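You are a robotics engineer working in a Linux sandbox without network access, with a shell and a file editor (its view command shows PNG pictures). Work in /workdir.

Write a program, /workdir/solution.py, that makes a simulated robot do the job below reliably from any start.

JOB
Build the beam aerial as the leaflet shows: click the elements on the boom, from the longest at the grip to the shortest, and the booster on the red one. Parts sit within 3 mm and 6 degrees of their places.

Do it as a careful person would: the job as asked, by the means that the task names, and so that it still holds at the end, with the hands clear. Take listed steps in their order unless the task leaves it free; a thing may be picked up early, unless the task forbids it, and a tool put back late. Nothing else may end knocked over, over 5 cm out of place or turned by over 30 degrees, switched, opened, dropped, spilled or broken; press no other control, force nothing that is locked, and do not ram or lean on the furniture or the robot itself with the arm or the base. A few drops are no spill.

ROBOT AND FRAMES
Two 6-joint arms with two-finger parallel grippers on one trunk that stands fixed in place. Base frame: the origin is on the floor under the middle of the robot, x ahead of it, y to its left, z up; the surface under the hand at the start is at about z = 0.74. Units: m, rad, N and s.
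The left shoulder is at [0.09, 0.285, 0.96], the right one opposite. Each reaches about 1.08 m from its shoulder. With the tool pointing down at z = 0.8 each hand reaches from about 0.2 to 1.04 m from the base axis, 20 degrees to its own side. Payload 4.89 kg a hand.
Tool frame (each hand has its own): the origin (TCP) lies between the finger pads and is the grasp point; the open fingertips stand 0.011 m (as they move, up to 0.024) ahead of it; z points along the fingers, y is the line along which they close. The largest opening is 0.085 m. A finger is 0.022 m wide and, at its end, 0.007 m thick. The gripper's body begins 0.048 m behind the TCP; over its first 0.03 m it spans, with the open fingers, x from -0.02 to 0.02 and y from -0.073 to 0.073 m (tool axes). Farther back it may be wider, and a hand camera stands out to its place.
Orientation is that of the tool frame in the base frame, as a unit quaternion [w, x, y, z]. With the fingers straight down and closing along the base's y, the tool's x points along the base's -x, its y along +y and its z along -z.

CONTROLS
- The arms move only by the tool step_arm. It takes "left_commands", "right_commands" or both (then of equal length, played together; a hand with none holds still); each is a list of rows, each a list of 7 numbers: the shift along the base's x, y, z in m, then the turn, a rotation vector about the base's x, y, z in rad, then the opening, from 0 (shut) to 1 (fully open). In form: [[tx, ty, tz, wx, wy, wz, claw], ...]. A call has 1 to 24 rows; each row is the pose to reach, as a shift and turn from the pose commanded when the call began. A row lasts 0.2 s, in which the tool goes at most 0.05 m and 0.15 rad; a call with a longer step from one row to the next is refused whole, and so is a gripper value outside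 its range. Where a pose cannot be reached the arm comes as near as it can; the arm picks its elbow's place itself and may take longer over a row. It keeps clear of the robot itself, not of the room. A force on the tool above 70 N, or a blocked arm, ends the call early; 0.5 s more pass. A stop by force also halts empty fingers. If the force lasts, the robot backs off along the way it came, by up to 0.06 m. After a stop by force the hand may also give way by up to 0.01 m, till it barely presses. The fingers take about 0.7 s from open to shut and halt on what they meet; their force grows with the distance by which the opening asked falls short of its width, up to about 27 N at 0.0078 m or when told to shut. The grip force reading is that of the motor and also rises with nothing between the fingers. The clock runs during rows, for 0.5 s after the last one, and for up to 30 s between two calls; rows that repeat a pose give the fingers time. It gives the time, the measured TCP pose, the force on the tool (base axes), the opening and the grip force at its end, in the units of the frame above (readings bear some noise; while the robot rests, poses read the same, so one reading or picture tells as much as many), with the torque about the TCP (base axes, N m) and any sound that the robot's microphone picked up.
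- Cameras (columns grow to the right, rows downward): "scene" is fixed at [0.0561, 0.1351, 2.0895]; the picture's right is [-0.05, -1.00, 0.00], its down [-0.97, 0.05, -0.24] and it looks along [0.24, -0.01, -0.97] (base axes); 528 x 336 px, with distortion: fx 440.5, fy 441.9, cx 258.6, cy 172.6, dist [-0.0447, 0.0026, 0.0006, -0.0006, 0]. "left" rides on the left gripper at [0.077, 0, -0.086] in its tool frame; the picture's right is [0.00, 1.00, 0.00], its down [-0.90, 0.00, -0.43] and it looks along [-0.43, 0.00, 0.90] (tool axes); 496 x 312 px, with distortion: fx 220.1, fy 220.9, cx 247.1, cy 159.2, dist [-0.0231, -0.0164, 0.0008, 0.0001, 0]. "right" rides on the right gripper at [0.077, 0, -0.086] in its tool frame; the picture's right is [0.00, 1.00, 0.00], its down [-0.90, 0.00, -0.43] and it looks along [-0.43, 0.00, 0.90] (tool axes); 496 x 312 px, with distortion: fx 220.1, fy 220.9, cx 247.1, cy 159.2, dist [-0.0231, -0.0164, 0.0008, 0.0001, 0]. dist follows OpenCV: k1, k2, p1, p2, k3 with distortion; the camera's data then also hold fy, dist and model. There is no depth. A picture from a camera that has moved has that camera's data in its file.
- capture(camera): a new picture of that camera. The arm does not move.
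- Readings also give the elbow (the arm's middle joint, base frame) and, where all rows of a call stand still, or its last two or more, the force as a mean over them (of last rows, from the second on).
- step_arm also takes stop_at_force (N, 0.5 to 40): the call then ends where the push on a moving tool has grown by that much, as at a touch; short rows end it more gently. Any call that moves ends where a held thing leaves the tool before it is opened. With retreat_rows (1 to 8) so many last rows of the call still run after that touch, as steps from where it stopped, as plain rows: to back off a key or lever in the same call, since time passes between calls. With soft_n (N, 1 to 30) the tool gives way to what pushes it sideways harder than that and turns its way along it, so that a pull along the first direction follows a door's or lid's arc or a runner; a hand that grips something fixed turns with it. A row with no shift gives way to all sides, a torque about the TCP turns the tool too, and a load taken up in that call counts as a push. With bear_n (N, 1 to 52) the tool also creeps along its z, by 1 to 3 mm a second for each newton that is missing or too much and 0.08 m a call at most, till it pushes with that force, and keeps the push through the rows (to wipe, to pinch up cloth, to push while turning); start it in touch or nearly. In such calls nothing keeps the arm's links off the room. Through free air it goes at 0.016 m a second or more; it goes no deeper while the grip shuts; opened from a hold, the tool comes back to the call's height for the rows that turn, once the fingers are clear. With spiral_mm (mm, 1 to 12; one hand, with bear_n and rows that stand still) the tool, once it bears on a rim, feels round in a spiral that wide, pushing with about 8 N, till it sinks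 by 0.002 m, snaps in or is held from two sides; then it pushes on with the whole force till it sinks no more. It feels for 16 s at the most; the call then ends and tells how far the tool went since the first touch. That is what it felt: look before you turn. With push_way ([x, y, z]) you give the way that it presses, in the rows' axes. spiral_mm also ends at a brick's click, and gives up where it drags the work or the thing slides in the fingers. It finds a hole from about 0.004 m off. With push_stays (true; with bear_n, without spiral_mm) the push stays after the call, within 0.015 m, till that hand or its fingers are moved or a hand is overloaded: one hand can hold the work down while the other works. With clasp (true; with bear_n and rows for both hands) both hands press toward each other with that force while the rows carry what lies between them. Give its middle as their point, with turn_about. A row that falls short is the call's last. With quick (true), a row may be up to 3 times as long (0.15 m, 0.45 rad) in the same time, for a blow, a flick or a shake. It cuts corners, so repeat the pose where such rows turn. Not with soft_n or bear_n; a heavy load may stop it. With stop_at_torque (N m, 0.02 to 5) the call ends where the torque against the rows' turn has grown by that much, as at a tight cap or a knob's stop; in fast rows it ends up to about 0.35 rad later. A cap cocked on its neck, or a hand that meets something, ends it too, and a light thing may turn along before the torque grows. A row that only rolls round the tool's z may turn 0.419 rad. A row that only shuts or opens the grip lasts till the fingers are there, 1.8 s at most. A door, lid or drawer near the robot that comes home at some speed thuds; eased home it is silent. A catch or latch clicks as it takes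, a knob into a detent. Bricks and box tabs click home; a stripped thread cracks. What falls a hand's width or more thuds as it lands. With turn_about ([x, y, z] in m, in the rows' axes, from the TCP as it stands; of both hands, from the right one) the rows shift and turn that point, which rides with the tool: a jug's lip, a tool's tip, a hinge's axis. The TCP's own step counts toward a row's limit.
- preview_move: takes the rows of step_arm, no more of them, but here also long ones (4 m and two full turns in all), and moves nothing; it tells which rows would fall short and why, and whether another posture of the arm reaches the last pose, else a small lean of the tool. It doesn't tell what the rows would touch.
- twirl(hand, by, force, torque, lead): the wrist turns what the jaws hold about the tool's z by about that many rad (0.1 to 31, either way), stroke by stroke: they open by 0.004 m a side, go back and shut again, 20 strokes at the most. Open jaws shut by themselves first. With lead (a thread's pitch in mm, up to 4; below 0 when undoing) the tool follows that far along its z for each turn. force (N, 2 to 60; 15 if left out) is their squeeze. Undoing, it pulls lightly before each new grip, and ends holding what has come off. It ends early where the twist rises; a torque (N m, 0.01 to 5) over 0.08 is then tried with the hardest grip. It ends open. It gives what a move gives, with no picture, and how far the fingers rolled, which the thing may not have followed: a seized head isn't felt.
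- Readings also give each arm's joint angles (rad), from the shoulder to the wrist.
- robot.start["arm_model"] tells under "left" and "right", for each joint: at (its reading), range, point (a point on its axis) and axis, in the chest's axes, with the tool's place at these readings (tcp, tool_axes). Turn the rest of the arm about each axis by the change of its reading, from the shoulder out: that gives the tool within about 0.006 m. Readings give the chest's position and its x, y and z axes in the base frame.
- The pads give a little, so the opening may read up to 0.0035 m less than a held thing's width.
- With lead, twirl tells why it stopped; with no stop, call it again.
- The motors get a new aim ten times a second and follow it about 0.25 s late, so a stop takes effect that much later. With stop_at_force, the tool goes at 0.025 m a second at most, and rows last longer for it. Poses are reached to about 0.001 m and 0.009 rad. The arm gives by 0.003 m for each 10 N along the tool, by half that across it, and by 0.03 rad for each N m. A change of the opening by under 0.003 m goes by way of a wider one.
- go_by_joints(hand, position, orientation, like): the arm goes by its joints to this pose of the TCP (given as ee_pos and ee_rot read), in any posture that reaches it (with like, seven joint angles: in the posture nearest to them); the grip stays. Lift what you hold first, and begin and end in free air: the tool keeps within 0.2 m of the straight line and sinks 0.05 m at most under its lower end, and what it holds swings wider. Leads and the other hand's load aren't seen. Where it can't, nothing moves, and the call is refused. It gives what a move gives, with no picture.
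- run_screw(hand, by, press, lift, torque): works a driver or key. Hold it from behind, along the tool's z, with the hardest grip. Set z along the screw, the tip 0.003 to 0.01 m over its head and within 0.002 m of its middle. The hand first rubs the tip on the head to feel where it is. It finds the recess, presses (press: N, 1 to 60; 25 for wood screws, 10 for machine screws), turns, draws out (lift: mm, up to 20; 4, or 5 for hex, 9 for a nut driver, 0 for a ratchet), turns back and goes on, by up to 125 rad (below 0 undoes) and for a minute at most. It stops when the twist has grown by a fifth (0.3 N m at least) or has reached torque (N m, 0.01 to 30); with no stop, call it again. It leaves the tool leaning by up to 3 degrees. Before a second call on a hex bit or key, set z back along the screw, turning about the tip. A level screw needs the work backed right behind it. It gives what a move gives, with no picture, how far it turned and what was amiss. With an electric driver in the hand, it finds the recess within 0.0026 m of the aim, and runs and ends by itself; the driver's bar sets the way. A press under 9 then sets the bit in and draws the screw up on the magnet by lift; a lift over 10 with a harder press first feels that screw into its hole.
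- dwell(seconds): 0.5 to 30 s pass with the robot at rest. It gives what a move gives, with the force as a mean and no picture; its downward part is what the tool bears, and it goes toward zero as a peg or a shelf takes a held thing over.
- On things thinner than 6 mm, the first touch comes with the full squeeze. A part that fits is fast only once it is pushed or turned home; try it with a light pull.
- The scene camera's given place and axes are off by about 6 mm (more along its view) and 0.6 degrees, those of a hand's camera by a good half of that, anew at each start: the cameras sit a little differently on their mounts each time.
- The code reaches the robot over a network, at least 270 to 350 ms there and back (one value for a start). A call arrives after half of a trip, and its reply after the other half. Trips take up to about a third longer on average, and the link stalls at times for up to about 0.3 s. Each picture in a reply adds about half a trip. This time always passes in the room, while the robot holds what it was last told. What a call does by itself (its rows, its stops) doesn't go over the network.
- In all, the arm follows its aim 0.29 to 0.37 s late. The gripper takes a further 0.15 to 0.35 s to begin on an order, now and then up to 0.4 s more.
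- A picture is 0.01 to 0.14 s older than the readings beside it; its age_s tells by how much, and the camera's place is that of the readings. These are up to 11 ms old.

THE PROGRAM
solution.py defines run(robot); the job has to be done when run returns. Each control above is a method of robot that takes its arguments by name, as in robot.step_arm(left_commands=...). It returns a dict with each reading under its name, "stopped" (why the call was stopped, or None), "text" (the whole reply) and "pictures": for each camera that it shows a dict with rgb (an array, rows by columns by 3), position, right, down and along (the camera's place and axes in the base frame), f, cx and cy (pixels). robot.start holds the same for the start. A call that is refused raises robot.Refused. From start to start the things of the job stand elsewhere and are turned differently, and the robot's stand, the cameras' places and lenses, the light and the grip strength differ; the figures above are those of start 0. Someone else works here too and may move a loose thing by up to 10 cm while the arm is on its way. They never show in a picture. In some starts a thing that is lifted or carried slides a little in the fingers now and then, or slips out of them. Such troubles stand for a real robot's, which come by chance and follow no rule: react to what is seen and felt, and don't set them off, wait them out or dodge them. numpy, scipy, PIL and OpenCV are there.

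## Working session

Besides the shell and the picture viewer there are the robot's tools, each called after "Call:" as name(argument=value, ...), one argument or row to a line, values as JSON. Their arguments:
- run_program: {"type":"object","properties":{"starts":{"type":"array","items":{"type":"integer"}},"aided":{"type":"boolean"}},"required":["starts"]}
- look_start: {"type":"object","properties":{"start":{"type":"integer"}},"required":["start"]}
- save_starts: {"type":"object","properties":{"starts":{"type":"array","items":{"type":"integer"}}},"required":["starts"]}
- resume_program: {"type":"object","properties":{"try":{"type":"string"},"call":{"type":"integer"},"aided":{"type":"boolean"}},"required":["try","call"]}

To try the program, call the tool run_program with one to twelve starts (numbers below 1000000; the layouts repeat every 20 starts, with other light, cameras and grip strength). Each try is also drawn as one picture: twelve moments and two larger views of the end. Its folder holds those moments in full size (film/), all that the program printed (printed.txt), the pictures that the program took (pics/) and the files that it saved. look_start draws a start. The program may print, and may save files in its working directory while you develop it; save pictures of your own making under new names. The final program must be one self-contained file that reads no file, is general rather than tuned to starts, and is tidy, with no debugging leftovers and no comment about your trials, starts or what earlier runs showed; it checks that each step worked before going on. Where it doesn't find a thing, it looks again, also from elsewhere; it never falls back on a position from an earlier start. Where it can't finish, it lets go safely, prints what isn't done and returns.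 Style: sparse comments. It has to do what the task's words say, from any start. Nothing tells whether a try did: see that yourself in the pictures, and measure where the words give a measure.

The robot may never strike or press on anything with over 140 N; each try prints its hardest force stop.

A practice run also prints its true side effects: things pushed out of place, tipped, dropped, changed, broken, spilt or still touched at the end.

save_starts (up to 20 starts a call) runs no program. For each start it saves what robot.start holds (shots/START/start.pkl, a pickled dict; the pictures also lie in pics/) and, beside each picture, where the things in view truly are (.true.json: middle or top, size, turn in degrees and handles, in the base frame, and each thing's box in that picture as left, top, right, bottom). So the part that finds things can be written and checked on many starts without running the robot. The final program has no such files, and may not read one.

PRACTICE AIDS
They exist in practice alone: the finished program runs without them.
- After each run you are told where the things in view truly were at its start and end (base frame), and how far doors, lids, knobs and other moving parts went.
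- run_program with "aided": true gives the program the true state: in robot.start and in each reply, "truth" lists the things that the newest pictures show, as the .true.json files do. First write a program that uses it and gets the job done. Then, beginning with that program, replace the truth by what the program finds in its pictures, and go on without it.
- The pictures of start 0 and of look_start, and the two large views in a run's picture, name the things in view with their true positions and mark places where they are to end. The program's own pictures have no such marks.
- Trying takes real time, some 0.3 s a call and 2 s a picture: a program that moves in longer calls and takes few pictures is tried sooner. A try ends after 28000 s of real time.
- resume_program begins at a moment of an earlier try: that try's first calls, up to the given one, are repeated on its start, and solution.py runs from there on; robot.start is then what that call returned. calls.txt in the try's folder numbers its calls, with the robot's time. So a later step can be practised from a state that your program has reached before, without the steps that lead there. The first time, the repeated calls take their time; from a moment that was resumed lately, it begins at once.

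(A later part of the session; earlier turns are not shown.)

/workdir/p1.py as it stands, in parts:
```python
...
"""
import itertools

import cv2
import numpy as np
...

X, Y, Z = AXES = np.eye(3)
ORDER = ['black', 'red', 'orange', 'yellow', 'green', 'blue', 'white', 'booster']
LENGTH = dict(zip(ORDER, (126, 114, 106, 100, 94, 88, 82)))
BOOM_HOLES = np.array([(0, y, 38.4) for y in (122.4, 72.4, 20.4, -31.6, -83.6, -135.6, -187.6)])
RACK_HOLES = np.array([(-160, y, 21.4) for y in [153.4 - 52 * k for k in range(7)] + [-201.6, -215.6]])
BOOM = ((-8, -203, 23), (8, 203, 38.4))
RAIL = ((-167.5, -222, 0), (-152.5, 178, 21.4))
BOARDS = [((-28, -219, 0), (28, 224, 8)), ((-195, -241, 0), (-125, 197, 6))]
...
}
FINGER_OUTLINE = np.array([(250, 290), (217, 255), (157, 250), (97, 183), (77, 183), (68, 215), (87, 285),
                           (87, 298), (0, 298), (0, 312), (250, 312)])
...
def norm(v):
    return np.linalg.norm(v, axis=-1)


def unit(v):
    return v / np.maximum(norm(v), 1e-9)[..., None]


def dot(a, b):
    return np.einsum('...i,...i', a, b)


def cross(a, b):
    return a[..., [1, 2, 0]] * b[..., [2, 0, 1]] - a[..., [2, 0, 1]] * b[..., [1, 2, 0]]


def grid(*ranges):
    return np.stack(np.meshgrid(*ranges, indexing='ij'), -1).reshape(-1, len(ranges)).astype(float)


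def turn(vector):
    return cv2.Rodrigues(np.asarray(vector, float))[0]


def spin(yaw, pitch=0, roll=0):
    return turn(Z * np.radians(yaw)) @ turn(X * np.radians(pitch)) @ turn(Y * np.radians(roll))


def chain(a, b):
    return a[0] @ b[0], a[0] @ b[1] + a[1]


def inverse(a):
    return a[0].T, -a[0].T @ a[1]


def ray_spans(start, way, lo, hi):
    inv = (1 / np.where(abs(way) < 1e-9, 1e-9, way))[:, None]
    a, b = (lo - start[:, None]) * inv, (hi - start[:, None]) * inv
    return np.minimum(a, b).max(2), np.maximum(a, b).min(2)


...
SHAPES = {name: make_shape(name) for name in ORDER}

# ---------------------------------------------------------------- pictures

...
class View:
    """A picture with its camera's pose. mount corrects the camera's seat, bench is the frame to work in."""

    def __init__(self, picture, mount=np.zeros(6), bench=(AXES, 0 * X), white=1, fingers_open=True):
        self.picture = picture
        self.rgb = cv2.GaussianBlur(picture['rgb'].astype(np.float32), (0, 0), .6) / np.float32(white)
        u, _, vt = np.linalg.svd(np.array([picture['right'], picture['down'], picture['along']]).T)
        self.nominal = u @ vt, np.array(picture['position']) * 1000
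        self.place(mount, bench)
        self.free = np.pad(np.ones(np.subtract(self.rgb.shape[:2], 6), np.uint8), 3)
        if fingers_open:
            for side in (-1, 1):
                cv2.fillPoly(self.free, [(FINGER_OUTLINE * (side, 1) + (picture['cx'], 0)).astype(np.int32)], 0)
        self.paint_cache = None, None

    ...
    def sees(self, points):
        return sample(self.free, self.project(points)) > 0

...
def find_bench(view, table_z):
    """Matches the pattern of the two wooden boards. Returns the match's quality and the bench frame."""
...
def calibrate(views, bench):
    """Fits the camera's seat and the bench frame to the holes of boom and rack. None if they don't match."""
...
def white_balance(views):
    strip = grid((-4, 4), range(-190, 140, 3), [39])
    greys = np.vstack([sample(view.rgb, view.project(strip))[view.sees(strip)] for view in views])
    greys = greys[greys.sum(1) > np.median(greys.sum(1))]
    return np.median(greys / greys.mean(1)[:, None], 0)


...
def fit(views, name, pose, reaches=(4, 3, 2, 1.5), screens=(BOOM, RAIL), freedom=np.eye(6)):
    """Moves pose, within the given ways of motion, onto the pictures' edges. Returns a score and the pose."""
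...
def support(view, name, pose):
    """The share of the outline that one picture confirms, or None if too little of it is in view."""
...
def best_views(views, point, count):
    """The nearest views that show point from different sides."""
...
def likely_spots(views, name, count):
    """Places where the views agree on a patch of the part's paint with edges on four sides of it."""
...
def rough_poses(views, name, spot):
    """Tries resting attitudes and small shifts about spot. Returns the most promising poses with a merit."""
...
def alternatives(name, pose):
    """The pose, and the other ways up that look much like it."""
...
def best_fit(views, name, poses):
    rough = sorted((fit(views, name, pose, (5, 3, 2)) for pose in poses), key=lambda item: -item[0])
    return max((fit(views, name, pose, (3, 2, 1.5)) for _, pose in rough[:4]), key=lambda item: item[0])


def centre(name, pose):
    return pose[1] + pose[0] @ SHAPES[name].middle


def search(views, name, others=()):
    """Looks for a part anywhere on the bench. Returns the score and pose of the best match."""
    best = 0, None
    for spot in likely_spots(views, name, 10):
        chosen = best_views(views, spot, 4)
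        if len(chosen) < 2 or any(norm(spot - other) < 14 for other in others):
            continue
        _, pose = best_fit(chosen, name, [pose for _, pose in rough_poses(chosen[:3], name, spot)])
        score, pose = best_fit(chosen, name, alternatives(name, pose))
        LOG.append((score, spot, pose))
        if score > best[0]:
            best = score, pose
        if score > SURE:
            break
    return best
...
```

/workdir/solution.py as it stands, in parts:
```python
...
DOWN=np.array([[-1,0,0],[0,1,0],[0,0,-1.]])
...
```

```bash
cd /workdir && python - <<'E'
s=open('p1.py').read()
a=s.index("def search(views")
s=s[:a]+'''def search(views, name, taken):
    """Looks for a part anywhere on the bench but at the taken places. Returns (score, pose) pairs, best first."""
    found = []
    for spot in likely_spots(views, name, 9):
        chosen = best_views(views, spot, 4)
        if len(chosen) < 2 or any(norm((spot - other)[:2]) < 12 for other in taken):
            continue
        _, pose = best_fit(chosen, name, [pose for _, pose in rough_poses(chosen[:3], name, spot)])
        found.append(best_fit(chosen, name, alternatives(name, pose)))
        if found[-1][0] > SURE_SCORE:
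            break
    return sorted(found, key=lambda item: -item[0])
'''
s=s.replace("FINGER_OUTLINE = ","SURE_SCORE = 55\nFINGER_OUTLINE = ",1)
s=s.replace("import itertools\n","import itertools\nfrom collections import namedtuple\n")
s=s.replace("X, Y, Z = AXES = np.eye(3)\n","X, Y, Z = AXES = np.eye(3)\nORIGIN = AXES, np.zeros(3)\nDOWN = np.diag([-1., 1, -1])\n").replace("bench=(AXES, 0 * X)","bench=ORIGIN")
s=s.replace('''def ray_spans(''','''def shifted(pose, by):
    return pose[0], pose[1] + by


def angle(a, b):
    return np.degrees(Rotation.from_matrix(a @ b.T).magnitude())


def ray_spans(''')
open('p1.py','w').write(s)
E
cat > p2.py <<'E'


# ---------------------------------------------------------------- planning

Grasp = namedtuple('Grasp', 'cost width wide grip')
Plan = namedtuple('Plan', 'cost grasp way_out target')
World = namedtuple('World', 'fixed loose')


def solids(boxes, pose=ORIGIN):
    """Boxes as rows of centre, half sizes and axes."""
    lo, hi = np.array(boxes, float).transpose(1, 0, 2)
    return np.c_[(lo + hi) / 2 @ pose[0].T + pose[1], (hi - lo) / 2, np.tile(pose[0].T.ravel(), (len(lo), 1))]


def part_solids(name, pose):
    return solids(list(zip(SHAPES[name].lo, SHAPES[name].hi)), pose)


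def gaps(a, b):
    """How far each solid of b is at least from all of a; below zero they overlap. 20 at most."""
    result = np.full(len(b), 20.)
    axes_a, axes_b = a[:, 6:].reshape(-1, 3, 3), b[:, 6:].reshape(-1, 3, 3)
    offset = a[:, None, :3] - b[:, :3]
    rough = norm(np.maximum(abs(np.einsum('jkl,ijl->ijk', axes_b, offset)) - b[:, 3:6], 0))
    i, j = np.nonzero(rough < norm(a[:, None, 3:6]) + 20)
    skew = cross(axes_a[i, :, None], axes_b[j, None]).reshape(-1, 9, 3)
    ways = np.concatenate([axes_a[i], axes_b[j], np.where(norm(skew)[..., None] > .01, unit(skew), Z)], 1)
    extent = sum(dot(abs(ways @ axes.transpose(0, 2, 1)), half[:, None])
                 for axes, half in ((axes_a[i], a[i, 3:6]), (axes_b[j], b[j, 3:6])))
    np.minimum.at(result, j, (abs(dot(ways, offset[i, j, None])) - extent).max(1))
    return result


LEAFLET = spin(0, 0, 36), 35 * X
FIXTURES = np.vstack([
    solids([((-900, -1500, -100), (900, 1500, 0)), BOOM, RAIL, *BOARDS, ((-11, 148, 0), (11, 212, 42)),
            ((-12, -210, 0), (12, -203, 35)), *[((-16, y - 7, 0), (16, y + 7, 33)) for y in (97, -5, -158)],
            ((-5, -900, 0), (300, -360, 110)), ((130, -900, 0), (400, -380, 330)), ((-260, -900, 0), (0, -400, 13))]),
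    solids([((0, -260, 60), (200, 380, 335))], LEAFLET)])
LEAFLET_FOOT = solids([((5, -260, 0), (60, 380, 60))], LEAFLET)
LOW_AIR = solids([((-900, -1500, -100), (900, 1500, 42))])


def tip_reach(gap):
    return np.interp(gap, (0, 18, 26, 38, 51, 85), (24, 24.2, 23.6, 22.5, 20.8, 11))


def finger_boxes(shut, wide):
    """The room that the fingers take while they move between two openings, in the tool frame."""
    tip, back = tip_reach(shut), tip_reach(wide)
    layers = ((11, 7, back - 12, tip), (11, 12, back - 38, tip - 12), (14, 28, -48, tip - 38))
    return [((-x, min(ys), z0), (x, max(ys), z1)) for x, thick, z0, z1 in layers
            for ys in (np.array([shut / 2, wide / 2 + thick]) * side for side in (-1, 1))]


def wrist(tool, shoulder):
    """The wrist's place, its axes (link, sideways, third), its distance out from the shoulder and the tool's twist."""
    R, p = tool
    knuckle = p - 242 * R[:, 2]
    out = (knuckle - shoulder)[:2]
    heading = turn(Z * (np.arctan2(out[1], out[0]) + np.arcsin(134 / max(norm(out), 134))))
    link = unit(cross(R[:, 2], heading[:, 1]))
    joint = knuckle - 100 * link
    twist = np.degrees(np.arctan2(cross(R[:, 0], link) @ -R[:, 2], -link @ R[:, 0]))
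    frame = np.c_[link, heading[:, 1], cross(link, heading[:, 1])], joint
    return frame, (joint - shoulder) @ heading[:, 0], twist


def hand_solids(tool, shoulder, shut, wide, sweep=0):
    boxes = finger_boxes(shut, wide) + [((-20, -73, -78), (20, 73, -48)), ((-40, -40, -300), (40, 40, -78)),
                                        ((-50, -15, -118), (98, 15, -82))]
    return np.vstack([solids([(lo - sweep * Z, hi) for lo, hi in boxes], tool),
                      solids([((-50, -50, -50), (60, 180, 50))], wrist(tool, shoulder)[0])])


def lean(tool):
    return np.degrees(np.arccos(np.clip(-tool[0][2, 2], -1, 1)))


def in_reach(tool, shoulder):
    _, out, twist = wrist(tool, shoulder)
    return 155 < out < 790 and abs(twist) < 165 and lean(tool) < 62


def hand_cost(tool, shoulder, width, wide, world):
    """What speaks against having the hand here, coming and going along its axis."""
    if not (in_reach(tool, shoulder) and in_reach(shifted(tool, -40 * tool[0][:, 2]), shoulder)):
        return np.inf
    hand = hand_solids(tool, shoulder, width, wide, 40)
    fixed, loose = gaps(hand, world.fixed).min(), gaps(hand, world.loose).min()
    if fixed < 1:
        return np.inf
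    return (max(3 - fixed, 0) + .6 * max(4 - loose, 0) + 8 * (loose < .5)
            + (lean(tool) / 40) ** 2 + (wrist(tool, shoulder)[2] / 180) ** 2)


def all_grasps(name):
    """Grips on either pair of a hub's upright faces, from all sides. Where a rod comes out, the tips stop short of it."""
    shape = SHAPES[name]
    for axis, slant, side in itertools.product((0, 1), np.arange(-180, 180, 7.5), (-1, 1)):
        way, across = turn(AXES[axis] * np.radians(slant)) @ -Z, side * AXES[axis]
        width = 2 * shape.hi[0, axis]
        if axis == 1 and name != 'booster':
            tips = [(4 - 2 * abs(np.sin(np.radians(2 * slant))), 6 * Z - 4.8 * way)]
        else:
            tips = [(.3 * axis + short / 4, shape.middle + (shape.middle[2] - 3 - short) * way) for short in (0, 3, 6, 9)]
        for (cost, tip), spare in itertools.product(tips, (12, 6)):
            grip = inverse((np.c_[cross(across, way), across, way], tip - way * tip_reach(width)))
            yield Grasp(cost + 1.2 * (spare < 10), width, width + spare, grip)


GRASPS = {name: list(all_grasps(name)) for name in ORDER}


def tool_for(pose, grip):
    return chain(pose, inverse(grip))


def way_out(name, pose, grasp, shoulder, world):
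    """The cost and the first leg of the freest way to lift a part out."""
    tool = tool_for(pose, grasp.grip)
    load = np.vstack([part_solids(name, pose), hand_solids(tool, shoulder, grasp.width, grasp.width)])
    things = np.vstack(world)
    weights = np.r_[np.full(len(world.fixed), 4), np.ones(len(world.loose))]
    touching = gaps(load, things)
    legs = [Z, -tool[0][:, 2]] + [unit(spin(yaw) @ X + rise * Z) for rise in (1, .2) for yaw in range(0, 360, 45)]
    best = np.inf, None
    for leg in legs[:1] if touching.min() < -5 else legs:
        stops = [leg * s for s in range(4, 41, 6)] + [leg * 40 + Z * s for s in range(8, 50, 8)]
        least = np.min([gaps(load + np.pad(stop, (0, 12)), things) for stop in stops], 0)
        cost = (np.maximum(np.minimum(touching, 1) - least - .5, 0) * weights).max() + (leg[2] < 1)
        best = min(best, (cost, leg * 40), key=lambda item: item[0])
        if best[0] <= 1:
            break
    return best


def pick_options(name, pose, shoulder, world):
    options = []
    for grasp in GRASPS[name]:
        if -pose[0][2] @ grasp.grip[0][2] > .45:
            cost = grasp.cost + hand_cost(tool_for(pose, grasp.grip), shoulder, grasp.width, grasp.wide, world)
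            if cost < np.inf:
                options.append(grasp._replace(cost=cost))
    return sorted(options, key=lambda grasp: grasp.cost)


def make_plans(name, pose, options, targets, shoulder, world, count=6):
    """The best ways to bring a part from pose to one of the targets without changing grip."""
    plans = []
    for grasp, target in itertools.product(options, targets):
        if len(plans) >= count and grasp.cost > sorted(plan.cost for plan in plans)[count - 1]:
            break
        if -target[0][2] @ grasp.grip[0][2] > .45:
            cost = hand_cost(tool_for(target, grasp.grip), shoulder, grasp.width, grasp.wide, world)
            if cost < np.inf:
                plans.append(Plan(grasp.cost + cost, grasp, None, target))
    plans = sorted(plans, key=lambda plan: plan.cost)[:count]
    for k, plan in enumerate(plans):
        cost, leg = way_out(name, pose, plan.grasp, shoulder, world)
        plans[k] = plan._replace(cost=plan.cost + cost, way_out=leg)
    return sorted(plans, key=lambda plan: plan.cost)


def seats(name):
    """A part's place on the aerial, either way round."""
    place = BOOM_HOLES[1] + 20.1 * Z if name == 'booster' else BOOM_HOLES[ORDER.index(name)]
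    return [(spin(yaw), place) for yaw in (-90, 90)]


def resting_poses(name, spot):
    """Ways to lay a part on the table: upright first, then on a side."""
    x, y, _ = SHAPES[name].hi[0]
    rests = [(0, 0, 9 if name == 'booster' else 11), (0, 90, x), (0, -90, x)]
    if name == 'booster':
        rests += [(90, 0, y), (-90, 0, y)]
    for pitch, roll, height in rests:
        yield [(spin(yaw, pitch, roll), spot + height * Z) for yaw in range(0, 360, 30)]


def route(a, b, shoulder, step):
    """Poses from a to b, each within a row's limits, turning the way round that the wrist allows."""
    quat = Rotation.from_matrix(b[0] @ a[0].T).as_quat(canonical=True)
    yaw = 2 * np.arctan2(quat[2], quat[3])
    options = []
    for yaw in (yaw, yaw - np.sign(yaw) * 2 * np.pi)[:1 + (abs(yaw) > .1)]:
        tilt = Rotation.from_matrix(turn(-Z * yaw) @ b[0] @ a[0].T).as_rotvec()
        n = int(max(norm(b[1] - a[1]) / step, np.hypot(yaw, norm(tilt)) / .14)) + 1
        poses = [(turn(Z * yaw * s) @ turn(tilt * s) @ a[0], a[1] + (b[1] - a[1]) * s) for s in np.arange(1, n + 1) / n]
        twists = np.unwrap([wrist(pose, shoulder)[2] for pose in [a] + poses], period=360)
        options.append((abs(twists[1:]).max() > 174, n, poses))
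    return min(options, key=lambda option: option[:2])[2]


def viewpoints(point, shoulder, world):
    """Tool poses that give close views of point, each with its cost and the direction that it looks from."""
    options = []
    for heading, (pitch, roll) in itertools.product(range(0, 360, 30), ((-15, 0), (0, 0), (22, 0), (0, 22), (0, -22))):
        R = spin(heading, roll, pitch) @ DOWN
        for distance in (62, 82, 105):
            tool = R, point - R @ (20, 0, distance)
            hand = hand_solids(tool, shoulder, 85, 85)
            if in_reach(tool, shoulder) and gaps(hand, np.vstack([*world, LOW_AIR])).min() > 10:
                cost = distance / 100 + (wrist(tool, shoulder)[2] / 250) ** 2 + abs(roll) / 200
                options.append((cost, unit(tool[1] + R @ (77, 0, -86) - point), tool))
                break
    return options
E
cat > p3.py <<'E'


# ---------------------------------------------------------------- the arm

class Setback(Exception):
    """A step didn't work; the job looks again and goes on from what it sees."""


class Arm:
    def __init__(self, robot, side):
        self.robot, self.side, self.reply = robot, side, robot.start
        self.bench = ORIGIN
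        self.opening = 85

    def read(self, name):
        return np.array(self.reply[f'{self.side}_{name}'], float)

    @property
    def pose_in_base(self):
        return Rotation.from_quat(np.roll(self.read('ee_rot'), -1)).as_matrix(), self.read('ee_pos') * 1000

    @property
    def pose(self):
        return chain(inverse(self.bench), self.pose_in_base)

    @property
    def gap(self):
        return self.read('finger_gap') * 1000

    @property
    def shoulder(self):
        start = self.robot.start
        point = np.add(start['chest position'], start['arm_model'][self.side]['point'][0]) * 1000
        return (point - self.bench[1]) @ self.bench[0]

    def rows(self, poses):
        (R, p), to_base = self.pose, self.bench[0]
        return [[*(to_base @ (pose[1] - p) / 1000), *(to_base @ Rotation.from_matrix(pose[0] @ R.T).as_rotvec()),
                 self.opening / 85] for pose in poses]

    def play(self, poses, **options):
        """Goes through poses. Returns whether it got to the end."""
        for first in range(0, len(poses), 23):
            rows = self.rows(poses[first:first + 23])
            self.reply = self.robot.step_arm(**{f'{self.side}_commands': rows + rows[-1:]}, **options)
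            if self.reply['stopped'] or 'out of reach' in self.reply['text']:
                return False
        return True

    def can_play(self, poses):
        rows = self.rows(poses[::-1][::len(poses) // 24 + 1][::-1])
        return 'fall short' not in self.robot.preview_move(**{f'{self.side}_commands': rows})['text']

    def go(self, pose, step=40, **options):
        return self.play(route(self.pose, pose, self.shoulder, step), **options)

    def shift(self, by, step=15, **options):
        return self.go(shifted(self.pose, by), step, **options)

    def settle(self, pose):
        """Corrects the hand till its fingertips are where pose has them."""
        for _ in range(4):
            miss = chain(self.pose, (AXES, 30 * Z))[1] - chain(pose, (AXES, 30 * Z))[1]
            if norm(miss) < .35 and angle(self.pose[0], pose[0]) < .7:
                break
            self.go(pose, 10)

    def grip(self, opening):
        self.opening = min(opening, 85)
        self.play([self.pose] * 4)


# ---------------------------------------------------------------- the job

# x, y, z of the TCP and the tool's heading, pitch and roll.
OVERVIEW = [(-120, 150, 190, 0, 12, 0), (-190, 140, 190, 0, 12, 0), (-120, -20, 190, 0, 12, 0),
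            (-190, -160, 190, 0, 12, 0), (-120, -190, 190, 0, 12, 0)]
CALIBRATION = [(-120, -120, 120, 75, 0, 0), (10, -70, 130, 0, 0, -25), (-40, 0, 120, 0, -20, 0),
               (10, 50, 130, 0, 0, 25), (-100, 100, 120, -75, 0, 0)]
OUTSKIRTS = [(-170, -300, 170, 0, 12, 0), (-90, -330, 170, -30, 0, 0), (30, -170, 180, 0, -12, 0),
             (40, -10, 180, 0, -12, 0), (30, 150, 180, 0, -12, 0), (-40, 290, 170, 30, 0, 0), (-130, 300, 190, 0, 15, 0)]
CARRY_HEIGHT = 85
GOOD_PLAN = 14


class Job:
    def __init__(self, robot):
        self.robot = robot
        self.arm = Arm(robot, 'left')
        self.mount, self.white = np.zeros(6), 1
        self.poses = {}
        self.seated = []
        self.held = self.grasp = None

    def world(self, without=None):
        parts = {name: part_solids(name, pose) for name, pose in self.poses.items() if name != without}
        return World(np.vstack([FIXTURES] + [parts[name] for name in parts if name in self.seated]),
                     np.vstack([LEAFLET_FOOT] + [parts[name] for name in parts if name not in self.seated]))

    def look(self, frame=None):
        picture = self.robot.capture(camera='left')['pictures']['left']
        return View(picture, self.mount, frame or self.arm.bench, self.white, self.arm.opening > 80)

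    def find_path(self, goal):
        """Poses that lead to goal through free air, or None."""
        arm, things = self.arm, np.vstack([*self.world(self.held), LOW_AIR])
        start, width = arm.pose, min(arm.gap, arm.opening) if not self.held else arm.gap

        def room(tool):
            load = [hand_solids(tool, arm.shoulder, width, max(arm.gap, arm.opening))]
            if self.held:
                load.append(part_solids(self.held, chain(tool, self.grasp.grip)))
            return gaps(np.vstack(load), things)

        needed = np.minimum(np.minimum(room(start), room(goal)) - 1.5, 8)
        for detour, rise in itertools.product((False, True), (0, 20, 45, 80)):
            top = max(start[1][2], goal[1][2]) + rise
            stops = [shifted(end, (top - end[1][2]) * Z) for end in (start, goal) if rise]
            if detour:
                stops.insert(len(stops) // 2, (DOWN, np.array([-70, np.clip(goal[1][1], -150, 100), top])))
            stops = [start, *stops, goal]
            path = [pose for a, b in zip(stops, stops[1:]) for pose in route(a, b, arm.shoulder, 35)]
            if all((room(pose) > needed).all() for pose in path) and arm.can_play(path):
                return path
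        return None

    def travel(self, goal):
        """Returns False, without moving, where there is no way to goal."""
        path = self.find_path(goal)
        if path and not self.arm.play(path):
            raise Setback(f'the arm was stopped on its way: {self.arm.reply["stopped"]}')
        return path is not None

    def tour(self, stops):
        self.arm.opening = 85
        return [self.look() for x, y, z, heading, pitch, roll in stops
                if self.travel((spin(heading, roll, pitch) @ DOWN, np.array([x, y, z], float)))]

    def find_work(self):
        """Finds the bench, and the camera's true seat on the hand, from the holes in boom and rack."""
        arm = self.arm
        for place in ((470, 160, 1150), (560, 60, 1200), (480, 280, 1200), (450, -80, 1200)):
            arm.bench = ORIGIN
            arm.go((spin(0, 0, 9) @ DOWN, np.array(place, float)))
            quality, bench = find_bench(self.look(), 740)
            if quality < .18:
                continue
            arm.bench = bench
            views = self.tour(OVERVIEW + CALIBRATION)
            found = calibrate(views, bench)
            if found:
                self.white = white_balance(views)
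                self.mount, arm.bench = found
                return [View(view.picture, self.mount, arm.bench, self.white) for view in views]
            arm.shift(100 * Z)
        raise Setback("the boom wasn't found")

    def take_stock(self, views, wrong=()):
        """Checks the known poses against new views and searches them for the parts that aren't known."""
        self.update(views)
        for name in ORDER:
            if name not in self.poses:
                taken = [centre(*item) for item in self.poses.items() if item[0] != 'red' or name != 'booster']
                found = search(views, name, taken + [spot for owner, spot in wrong if owner == name])
                note('search', name, [(round(s), centre(name, p).round()) for s, p in found[:3]])
                if found and found[0][0] > 20:
                    self.poses[name] = found[0][1]

    def update(self, views, but=None):
        """Forgets the loose parts that the views no longer show where they were."""
        for name in [name for name in self.poses if name != but and name not in self.seated]:
            chosen = best_views(views, centre(name, self.poses[name]), 3)
            shares = [share for share in (support(view, name, self.poses[name]) for view in chosen) if share is not None]
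            if len(shares) > 1 and max(shares) < .17:
                note('gone', name, np.round(shares, 2))
                del self.poses[name]

    def close_views(self, name, count):
        self.arm.opening = 85
        options = viewpoints(centre(name, self.poses[name]), self.arm.shoulder, self.world())
        views, used = [], [Z]

        def cost(option):
            turning = angle(option[2][0], self.arm.pose[0]) / 600
            return option[0] + turning - 2 * min(norm(option[1] - other) for other in used)

        for _ in range(count + 8):
            if options and len(views) < count:
                options.sort(key=cost)
                _, way, tool = options.pop(0)
                if self.travel(tool):
                    views.append(self.look())
                    used.append(way)
        return views

    def inspect(self, name):
        """Measures a part from close by. Returns the views, or None if it isn't where it was thought to be."""
        views = self.close_views(name, 3)
        score, pose = best_fit(views, name, alternatives(name, self.poses[name]))
        shares = [support(view, name, pose) or 0 for view in views]
        note('inspect', name, round(score), np.round(shares, 2), pose=(name, pose))
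        self.update(views, name)
        if len(views) < 2 or min(shares) < .15 or score < 35:
            del self.poses[name]
            return None
        self.poses[name] = pose
        return views

    def locate(self, name):
        """Finds and measures a part, looking farther each time that it isn't found."""
        wrong = []
        for attempt in range(6):
            if name not in self.poses:
                self.take_stock(self.tour(OVERVIEW + OUTSKIRTS * (attempt > 1)), wrong)
            if name in self.poses:
                spot = centre(name, self.poses[name])
                views = self.inspect(name)
                if views:
                    return views
                if attempt:
                    wrong.append((name, spot))
        raise Setback(f"the {name} part wasn't found")

    def seat_plans(self, name, pose, world):
        options = pick_options(name, pose, self.arm.shoulder, world)
        return make_plans(name, pose, options, seats(name), self.arm.shoulder, world)

    def aside_plans(self, name):
        """Plans that lay a part on a free spot from which it can be seated when its turn comes."""
        pose, shoulder, world = self.poses[name], self.arm.shoulder, self.world(name)
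        options = pick_options(name, pose, shoulder, world)
        later = world._replace(fixed=np.vstack([FIXTURES] + [part_solids(other, seats(other)[0])
                                                             for other in ORDER[:ORDER.index(name)]]))
        things = np.vstack([later.fixed[1:], world.loose, part_solids(name, pose)])
        spots = np.vstack([grid((-85, -235), range(-260, 221, 40), [0]), grid((-190, -140, -90), (240, 290), [0])])
        for spot in sorted(spots, key=lambda spot: norm(spot - pose[1]) + 150 * (spot[0] < -200) + 150 * (spot[1] > 250)):
            for targets in resting_poses(name, spot) if options else ():
                targets = [target for target in targets if gaps(part_solids(name, target), things).min() > 16]
                for plan in make_plans(name, pose, options[:60], targets, shoulder, world, 3):
                    onward = plan.cost < options[0].cost + 9 and self.seat_plans(name, plan.target, later)
                    if onward and onward[0].cost < 10:
                        yield plan

    def pick(self, name, plan, views):
        """Grips a part and lifts it. Returns False, without moving, where the arm can't follow the plan."""
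        arm, grasp = self.arm, plan.grasp
        tool = tool_for(self.poses[name], grasp.grip)
        back = -tool[0][:, 2]
        hover = shifted(tool, back * 40)
        place = shifted(tool_for(plan.target, grasp.grip), 25 * Z)
        if not (arm.can_play(route(arm.pose, hover, arm.shoulder, 200) + [tool])
                and arm.can_play(route(arm.pose, place, arm.shoulder, 200) + [shifted(place, -25 * Z)])):
            return False
        arm.opening = grasp.wide
        if not self.travel(hover):
            return False
        view = self.look()
        share = support(view, name, self.poses[name])
        note('hover', share)
        if share is not None and share < .15:
            del self.poses[name]
            raise Setback(f'the {name} part has moved')
        tool = tool_for(self.poses[name], grasp.grip)
        arm.go(shifted(tool, back * 22), 10, stop_at_force=6)
        arm.settle(shifted(tool, back * 22))
        if not arm.go(tool, 3, stop_at_force=6):
            arm.go(hover, 10)
            raise Setback(f'the fingers met something at the {name} part')
        arm.settle(tool)
        grip = chain(inverse(arm.pose), self.poses[name])
        arm.grip(0)
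        note('gripped', arm.gap, grasp.width, grip[1].round(1), grasp.grip[1].round(1))
        if abs(arm.gap - grasp.width + .5) > 2.5:
            arm.grip(grasp.wide)
            arm.go(hover, 10)
            raise Setback(f"the fingers didn't get the {name} part")
        self.held, self.grasp = name, grasp._replace(grip=(grasp.grip[0], grip[1] * (1, 0, 1) + grasp.grip[1] * Y))
        height = centre(name, self.poses.pop(name))[2] + plan.way_out[2]
        arm.shift(plan.way_out * .4, 4)
        arm.shift(plan.way_out * .6, 10)
        arm.shift(max(CARRY_HEIGHT - height, 1) * Z)
        return True

    def check_hold(self):
        """Measures where the held part sits in the fingers."""
        name, grasp, arm = self.held, self.grasp, self.arm
        if arm.gap < grasp.width - 4:
            raise Setback(f'the {name} part slipped out')
        view, (R, p) = self.look(arm.pose_in_base), grasp.grip
        middle, screens = centre(name, grasp.grip), finger_boxes(grasp.width + 1, grasp.width + 1)[:4]
        fits = []
        for x, z, slant in grid((0, -5, 5), (0, -5, 5), (0, -12, 12)):
            T = spin(0, 0, slant)
            start = T @ R, middle + T @ (p - middle) + (x, 0, z)
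            fits.append(fit([view], name, start, (8, 6, 4, 3, 2, 2), screens, np.eye(6)[[0, 2, 4]]))
        score, grip = max(fits, key=lambda item: item[0])
        note('in hand', round(score), round(fits[0][0]), (grip[1] - p).round(1), round(angle(grip[0], R), 1), held=(name, grip))
        if score < 15:
            raise Setback(f"the {name} part isn't seen in the fingers")
        self.grasp = grasp._replace(grip=grip)

    def carry(self, target):
        """Brings the held part to hang just over target."""
        for _ in range(3):
            before = self.grasp.grip
            if not self.travel(tool_for(shifted(target, 30 * Z), before)):
                raise Setback(f'no way was found for the {self.held} part')
            self.check_hold()
            if norm(self.grasp.grip[1] - before[1]) < 3 and angle(self.grasp.grip[0], before[0]) < 5:
                return

    def let_go(self):
        arm = self.arm
        arm.grip(self.grasp.wide)
        self.held = None
        arm.shift(-40 * arm.pose[0][:, 2], 8)
        arm.shift(max(CARRY_HEIGHT + 15 - arm.pose[1][2], 1) * Z)

    def lay_down(self, target):
        name, arm = self.held, self.arm
        self.carry(target)
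        arm.go(tool_for(shifted(target, 6 * Z), self.grasp.grip), 10)
        arm.go(tool_for(shifted(target, -Z), self.grasp.grip), 1, stop_at_force=3)
        self.poses[name] = target
        self.let_go()

    def insert(self, target):
        """Sets the held part's pegs into their holes and presses till it clicks."""
        name, arm = self.held, self.arm

        def over(height):
            return tool_for(shifted(target, height * Z), self.grasp.grip)

        def height():
            return chain(arm.pose, self.grasp.grip)[1][2] - target[1][2]

        self.carry(target)
        arm.go(over(14), 8)
        arm.settle(over(14))
        arm.go(over(2), 1.2, stop_at_force=6)
        clicked = 'snap' in arm.reply['text']
        note('entered', round(height(), 1), clicked, arm.read('ft_force'), arm.reply['stopped'])
        if height() > 5:
            arm.play([arm.pose], bear_n=10, spiral_mm=4, push_way=[0, 0, -1])
            clicked = 'snap' in arm.reply['text']
            note('spiral', round(height(), 1), arm.reply['text'])
        for depth, force in ((2.5, 12), (5, 18)):
            if not clicked:
                arm.shift(-(height() + depth) * Z, 1, stop_at_force=force)
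                clicked = 'snap' in arm.reply['text']
                note('pressed', round(height(), 1), clicked, arm.read('ft_force'), arm.reply['stopped'])
        self.poses[name] = target
        self.let_go()
        return clicked

    def on_seat(self, name):
        pose = self.poses[name]
        return any(norm(pose[1] - p) < 2.5 and angle(pose[0], R) < 5 for R, p in seats(name))

    def move_aside(self, name):
        views = self.locate(name)
        for plan in itertools.islice(self.aside_plans(name), 6):
            note('aside', name, plan=plan)
            if self.pick(name, plan, views):
                self.lay_down(plan.target)
                return True
        return False

    def attempt(self, name):
        views = self.locate(name)
        plans = self.seat_plans(name, self.poses[name], self.world(name))
        if (not plans or plans[0].cost > GOOD_PLAN) and self.move_aside(name):
            return
        for plan in plans:
            note('seat', name, plan=plan)
            if self.pick(name, plan, views):
                clicked = self.insert(plan.target)
                if self.inspect(name) and self.on_seat(name) and clicked:
                    self.seated.append(name)
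                return
        raise Setback(f'no grip was found for the {name} part')

    def recover(self):
        if self.held:
            self.let_go()

    def build(self):
        self.take_stock(self.find_work())
        for name in ORDER:
            for _ in range(5):
                if name not in self.seated:
                    try:
                        self.attempt(name)
                    except Setback as setback:
                        print(setback)
                        self.recover()
            if name not in self.seated:
                break


def run(robot):
    Arm(robot, 'right').go((DOWN, np.array([500., -450, 1120])))
    job = Job(robot)
    job.build()
    job.arm.shift(100 * Z)
    print('Not done:', [name for name in ORDER if name not in job.seated])
E
cat > dev.py <<'E'


# ---- dev
import pickle, time
_S = dict(job=None, truth=None, clock=0, pics=[], t0=time.time())
def _ypr(R): return Rotation.from_matrix(R).as_euler('ZXY', degrees=True).round().astype(int)
def note(*a, pose=None, held=None, plan=None):
    j = _S['job']; x = []
    if held: pose = held[0], chain(j.arm.pose, held[1])
    if pose:
        n, P = pose; x += [P[1].round(1), _ypr(P[0])]
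        for t in _S['truth'] or ():
            if n in t['name'].split() and ('element' in t['name'] or n == 'booster'):
                mid = np.array([0, 0, 7.5 if n == 'booster' else 4.5 if n == 'red' else 2.5]); W = chain(j.arm.bench, P)
                x += ['ERR', (W[1] + W[0] @ mid - np.array(t['centre']) * 1000).round(1), round(np.degrees(np.arccos(np.clip(P[0][2, 2], -1, 1))) - t['tilt'])]
    if plan:
        g = plan.grasp; n = a[1]
        x += ['cost', round(plan.cost, 1), 'w', g.width, g.wide - g.width, 'lean', round(lean(tool_for(j.poses[n], g.grip))), round(lean(tool_for(plan.target, g.grip))), 'to', plan.target[1].round(), _ypr(plan.target[0]), 'out', plan.way_out.round()]
    print(f"[{_S['clock']:.0f}s p{len(_S['pics'])}]", *[round(float(v), 2) if isinstance(v, float) else v for v in list(a) + x], flush=True)
class _Spy:
    def __init__(s, r): s.r = r; s.start = r.start; s.Refused = r.Refused
    def __getattr__(s, k):
        def f(**kw):
            o = getattr(s.r, k)(**kw)
            if 'truth' in o: _S['truth'] = o['truth']
            if 'clock' in o: _S['clock'] = o['clock']
            j = _S['job']
            if k == 'capture': _S['pics'].append((o['pictures'][kw['camera']], j.arm.pose_in_base, j.arm.opening, j.held, j.grasp, dict(j.poses), o.get('truth')))
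            h = [l for l in o['text'].split('\n') if 'heard' in l or 'reach' in l and k == 'step_arm']
            if h or o.get('stopped'): print('    .', k, h, o.get('stopped'))
            return o
        return f
_run, _init = run, Job.__init__
def _i(s, r): _init(s, r); _S['job'] = s
Job.__init__ = _i
def run(robot):
    np.set_printoptions(suppress=True, linewidth=200)
    try: _run(_Spy(robot))
    finally:
        j = _S['job']
        if j: pickle.dump((_S['pics'], j.mount, j.arm.bench, j.white), open('log.pkl', 'wb'))
        print('real', round(time.time() - _S['t0']), 'cpu', round(time.process_time()), 'seated', j and j.seated, ' ' * 2500, '.')
E
cat > mk.sh <<'E'
cat p1.py p2.py p3.py dev.py $1 > solution.py
E
sh mk.sh; cat > t_plan.py <<'E'
import os;os.environ['OMP_NUM_THREADS']=os.environ['OPENBLAS_NUM_THREADS']='1'
from solution import *
import solution,pickle,time,sys
L=pickle.load(open('lab.pkl','rb'));C2=pickle.load(open('cal2.pkl','rb'))
class Rb: start=pickle.load(open('shots/0/start.pkl','rb'))
def job(s):
    j=Job(Rb);j.arm.bench=C2[s][1];j.poses={n:chain(inverse(j.arm.bench),L[s][n]) for n in ORDER};o=[];t=time.time()
    for n in ORDER:
        P=j.seat_plans(n,j.poses[n],j.world(n))
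        f=lambda p:f"{p.cost:.1f} w{p.grasp.width:.0f} {lean(tool_for(j.poses[n],p.grasp.grip)):.0f}/{lean(tool_for(p.target,p.grasp.grip)):.0f}"
        x=f(P[0]) if P else '-'
        if not P or P[0].cost>GOOD_PLAN:
            p=next(j.aside_plans(n),None);x+=' ASIDE '+(f(p)+str(p.target[1].round()) if p else 'none')
        if not P or P[0].cost>2.5: o.append(f'{n[:3]} {x}')
        j.poses[n]=seats(n)[0];j.seated.append(n)
    print(s,' | '.join(o),round(time.time()-t),flush=True)
if __name__=='__main__':
    from multiprocessing import Pool
    Pool(2).map(job,sorted(L),1)
E
python t_plan.py
```

```text
24 yel - ASIDE 3.3 w26 22/23[-90. 240.   9.] 9
20 red - ASIDE 3.4 w28 26/23[-85. -60.  12.] | gre - ASIDE 8.8 w26 29/60[-85. -60.   9.] | blu - ASIDE 3.2 w26 20/23[-85. -60.   9.] | whi 4.2 w26 22/23 11
25 blu 5.2 w26 46/45 | boo 4.8 w38 46/45 7
26 red 3.1 w24 15/15 | yel - ASIDE 3.4 w26 23/23[-90. 240.   9.] 9
27 gre - ASIDE 5.3 w26 39/52[-85. 180.   9.] 12
28 ora 18.8 w26 33/60 ASIDE 3.4 w26 26/23[ -85. -140.    9.] 10
31 yel - ASIDE 3.4 w26 14/30[-140.  240.    9.] | gre 6.2 w26 42/60 9
30 yel - ASIDE 4.8 w26 39/52[-190.  240.    9.] 12
32 red 5.9 w28 45/45 | blu - ASIDE 3.5 w26 24/23[-85. -20.   9.] 9
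34 boo 4.8 w38 38/52 9
35 gre - ASIDE 3.2 w26 18/23[-85. -20.   9.] | whi 3.2 w18 23/23 10
38 red 5.6 w28 44/45 | whi - ASIDE 3.4 w26 21/23[-85.  60.   9.] 9
39 yel 5.1 w26 46/45 | gre - ASIDE 3.3 w26 25/23[ -85. -100.    9.] | blu - ASIDE none 9
```

```bash
cd /workdir && cat > t.py <<'E'
from t_plan import *
def why(tool,j,g,w):
    h=hand_solids(tool,j.arm.shoulder,g.width,g.wide,40);_,out,tw=wrist(tool,j.arm.shoulder);f=gaps(h,w.fixed);k=f.argmin()
    return f"lean {lean(tool):.0f} out {out:.0f} tw {tw:.0f} fix {f.min():.1f} #{k} by {gaps(w.fixed[k:k+1],h).argmin()} loose {gaps(h,w.loose).min():.1f}"
for s,n in ((20,'red'),(20,'blue'),(32,'blue'),(38,'white'),(39,'green'),(39,'blue')):
    j=Job(Rb);j.arm.bench=C2[s][1];j.poses={m:chain(inverse(j.arm.bench),L[s][m]) for m in ORDER}
    for m in ORDER[:ORDER.index(n)]: j.poses[m]=seats(m)[0];j.seated.append(m)
    w=j.world(n);print(s,n,j.poses[n][1].round(),solution._ypr(j.poses[n][0]))
    for g in GRASPS[n]:
        t=tool_for(j.poses[n],g.grip)
        if g.width>25 and g.wide-g.width>10 and g.cost<2.01 and lean(t)<62 and (abs(g.grip[0][2,2]+.7)<.1 or n=='blue' and s==39):
            print('  ',why(t,j,g,w),*[' || '+why(tool_for(T,g.grip),j,g,w) for T in seats(n)])
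E
python t.py
```

```text
20 red [-210.  132.   14.] [-91  12 -90]
   lean 46 out 102 tw 34 fix 4.1 #0 by 1 loose 20.0  || lean 45 out 538 tw 129 fix 6.0 #1 by 0 loose 20.0  || lean 45 out 365 tw -105 fix 6.0 #1 by 1 loose 20.0
   lean 46 out 102 tw -146 fix 4.1 #0 by 0 loose 20.0  || lean 45 out 538 tw -51 fix 6.0 #1 by 1 loose 20.0  || lean 45 out 365 tw 75 fix 6.0 #1 by 0 loose 20.0
20 blue [-207.  -76.   14.] [ 91 -16  99]
   lean 56 out 150 tw -79 fix -6.0 #0 by 8 loose 20.0  || lean 45 out 428 tw 109 fix 4.9 #1 by 1 loose 20.0  || lean 45 out 701 tw -37 fix 4.9 #1 by 0 loose 20.0
   lean 56 out 150 tw 101 fix 0.0 #0 by 1 loose 20.0  || lean 45 out 428 tw -71 fix -0.8 #30 by 8 loose 20.0  || lean 45 out 701 tw 143 fix 4.9 #1 by 1 loose 20.0
32 blue [-114.  -92.   12.] [60 12 92]
   lean 48 out 453 tw -114 fix -15.6 #34 by 8 loose 20.0  || lean 45 out 427 tw 109 fix 4.9 #1 by 1 loose 20.0  || lean 45 out 701 tw -37 fix 4.9 #1 by 0 loose 20.0
   lean 48 out 453 tw 66 fix -5.0 #46 by 6 loose 20.0  || lean 45 out 427 tw -71 fix -0.8 #30 by 8 loose 20.0  || lean 45 out 701 tw 143 fix 4.9 #1 by 1 loose 20.0
38 white [-220.   73.    8.] [70  0 91]
   lean 46 out 324 tw -140 fix -2.4 #4 by 1 loose 20.0  || lean 45 out 520 tw 106 fix 4.9 #1 by 1 loose 20.0  || lean 45 out 765 tw -41 fix 4.9 #1 by 0 loose 20.0
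   lean 46 out 324 tw 40 fix -2.4 #4 by 0 loose 20.0  || lean 45 out 520 tw -74 fix -0.8 #38 by 8 loose 20.0  || lean 45 out 765 tw 139 fix -20.0 #10 by 8 loose 20.0
39 green [-87.  -2.   8.] [151   0 -88]
   lean 43 out 661 tw -8 fix -6.4 #34 by 5 loose 20.0  || lean 45 out 688 tw 132 fix 4.9 #1 by 0 loose 20.0  || lean 45 out 484 tw -88 fix -5.3 #22 by 8 loose 20.0
   lean 43 out 661 tw 172 fix -6.4 #34 by 4 loose 1.0  || lean 45 out 688 tw -48 fix 4.9 #1 by 1 loose 20.0  || lean 45 out 484 tw 92 fix 4.9 #1 by 0 loose 20.0
39 blue [-258. -159.   15.] [  2   0 180]
   lean 45 out 566 tw -159 fix 5.0 #0 by 0 loose 20.0  || lean 135 out 699 tw -99 fix -122.8 #0 by 8 loose -26.0  || lean 135 out 898 tw 44 fix -122.8 #0 by 8 loose -26.0
   lean 45 out 566 tw 21 fix 5.0 #0 by 1 loose 20.0  || lean 135 out 699 tw 81 fix -101.7 #0 by 8 loose -26.0  || lean 135 out 898 tw -136 fix -101.7 #0 by 8 loose -26.0
   lean 45 out 334 tw -132 fix 4.9 #0 by 0 loose 20.0  || lean 135 out 898 tw -136 fix -101.7 #0 by 8 loose -26.0  || lean 135 out 699 tw 81 fix -101.7 #0 by 8 loose -26.0
   lean 45 out 334 tw 48 fix 4.9 #0 by 1 loose 20.0  || lean 135 out 898 tw 44 fix -122.8 #0 by 8 loose -26.0  || lean 135 out 699 tw -99 fix -122.8 #0 by 8 loose -26.0
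```

```bash
cd /workdir && sed -i 's/options\[:60\]/options/' p2.py p3.py && sh mk.sh
```

```text
(no output)
```

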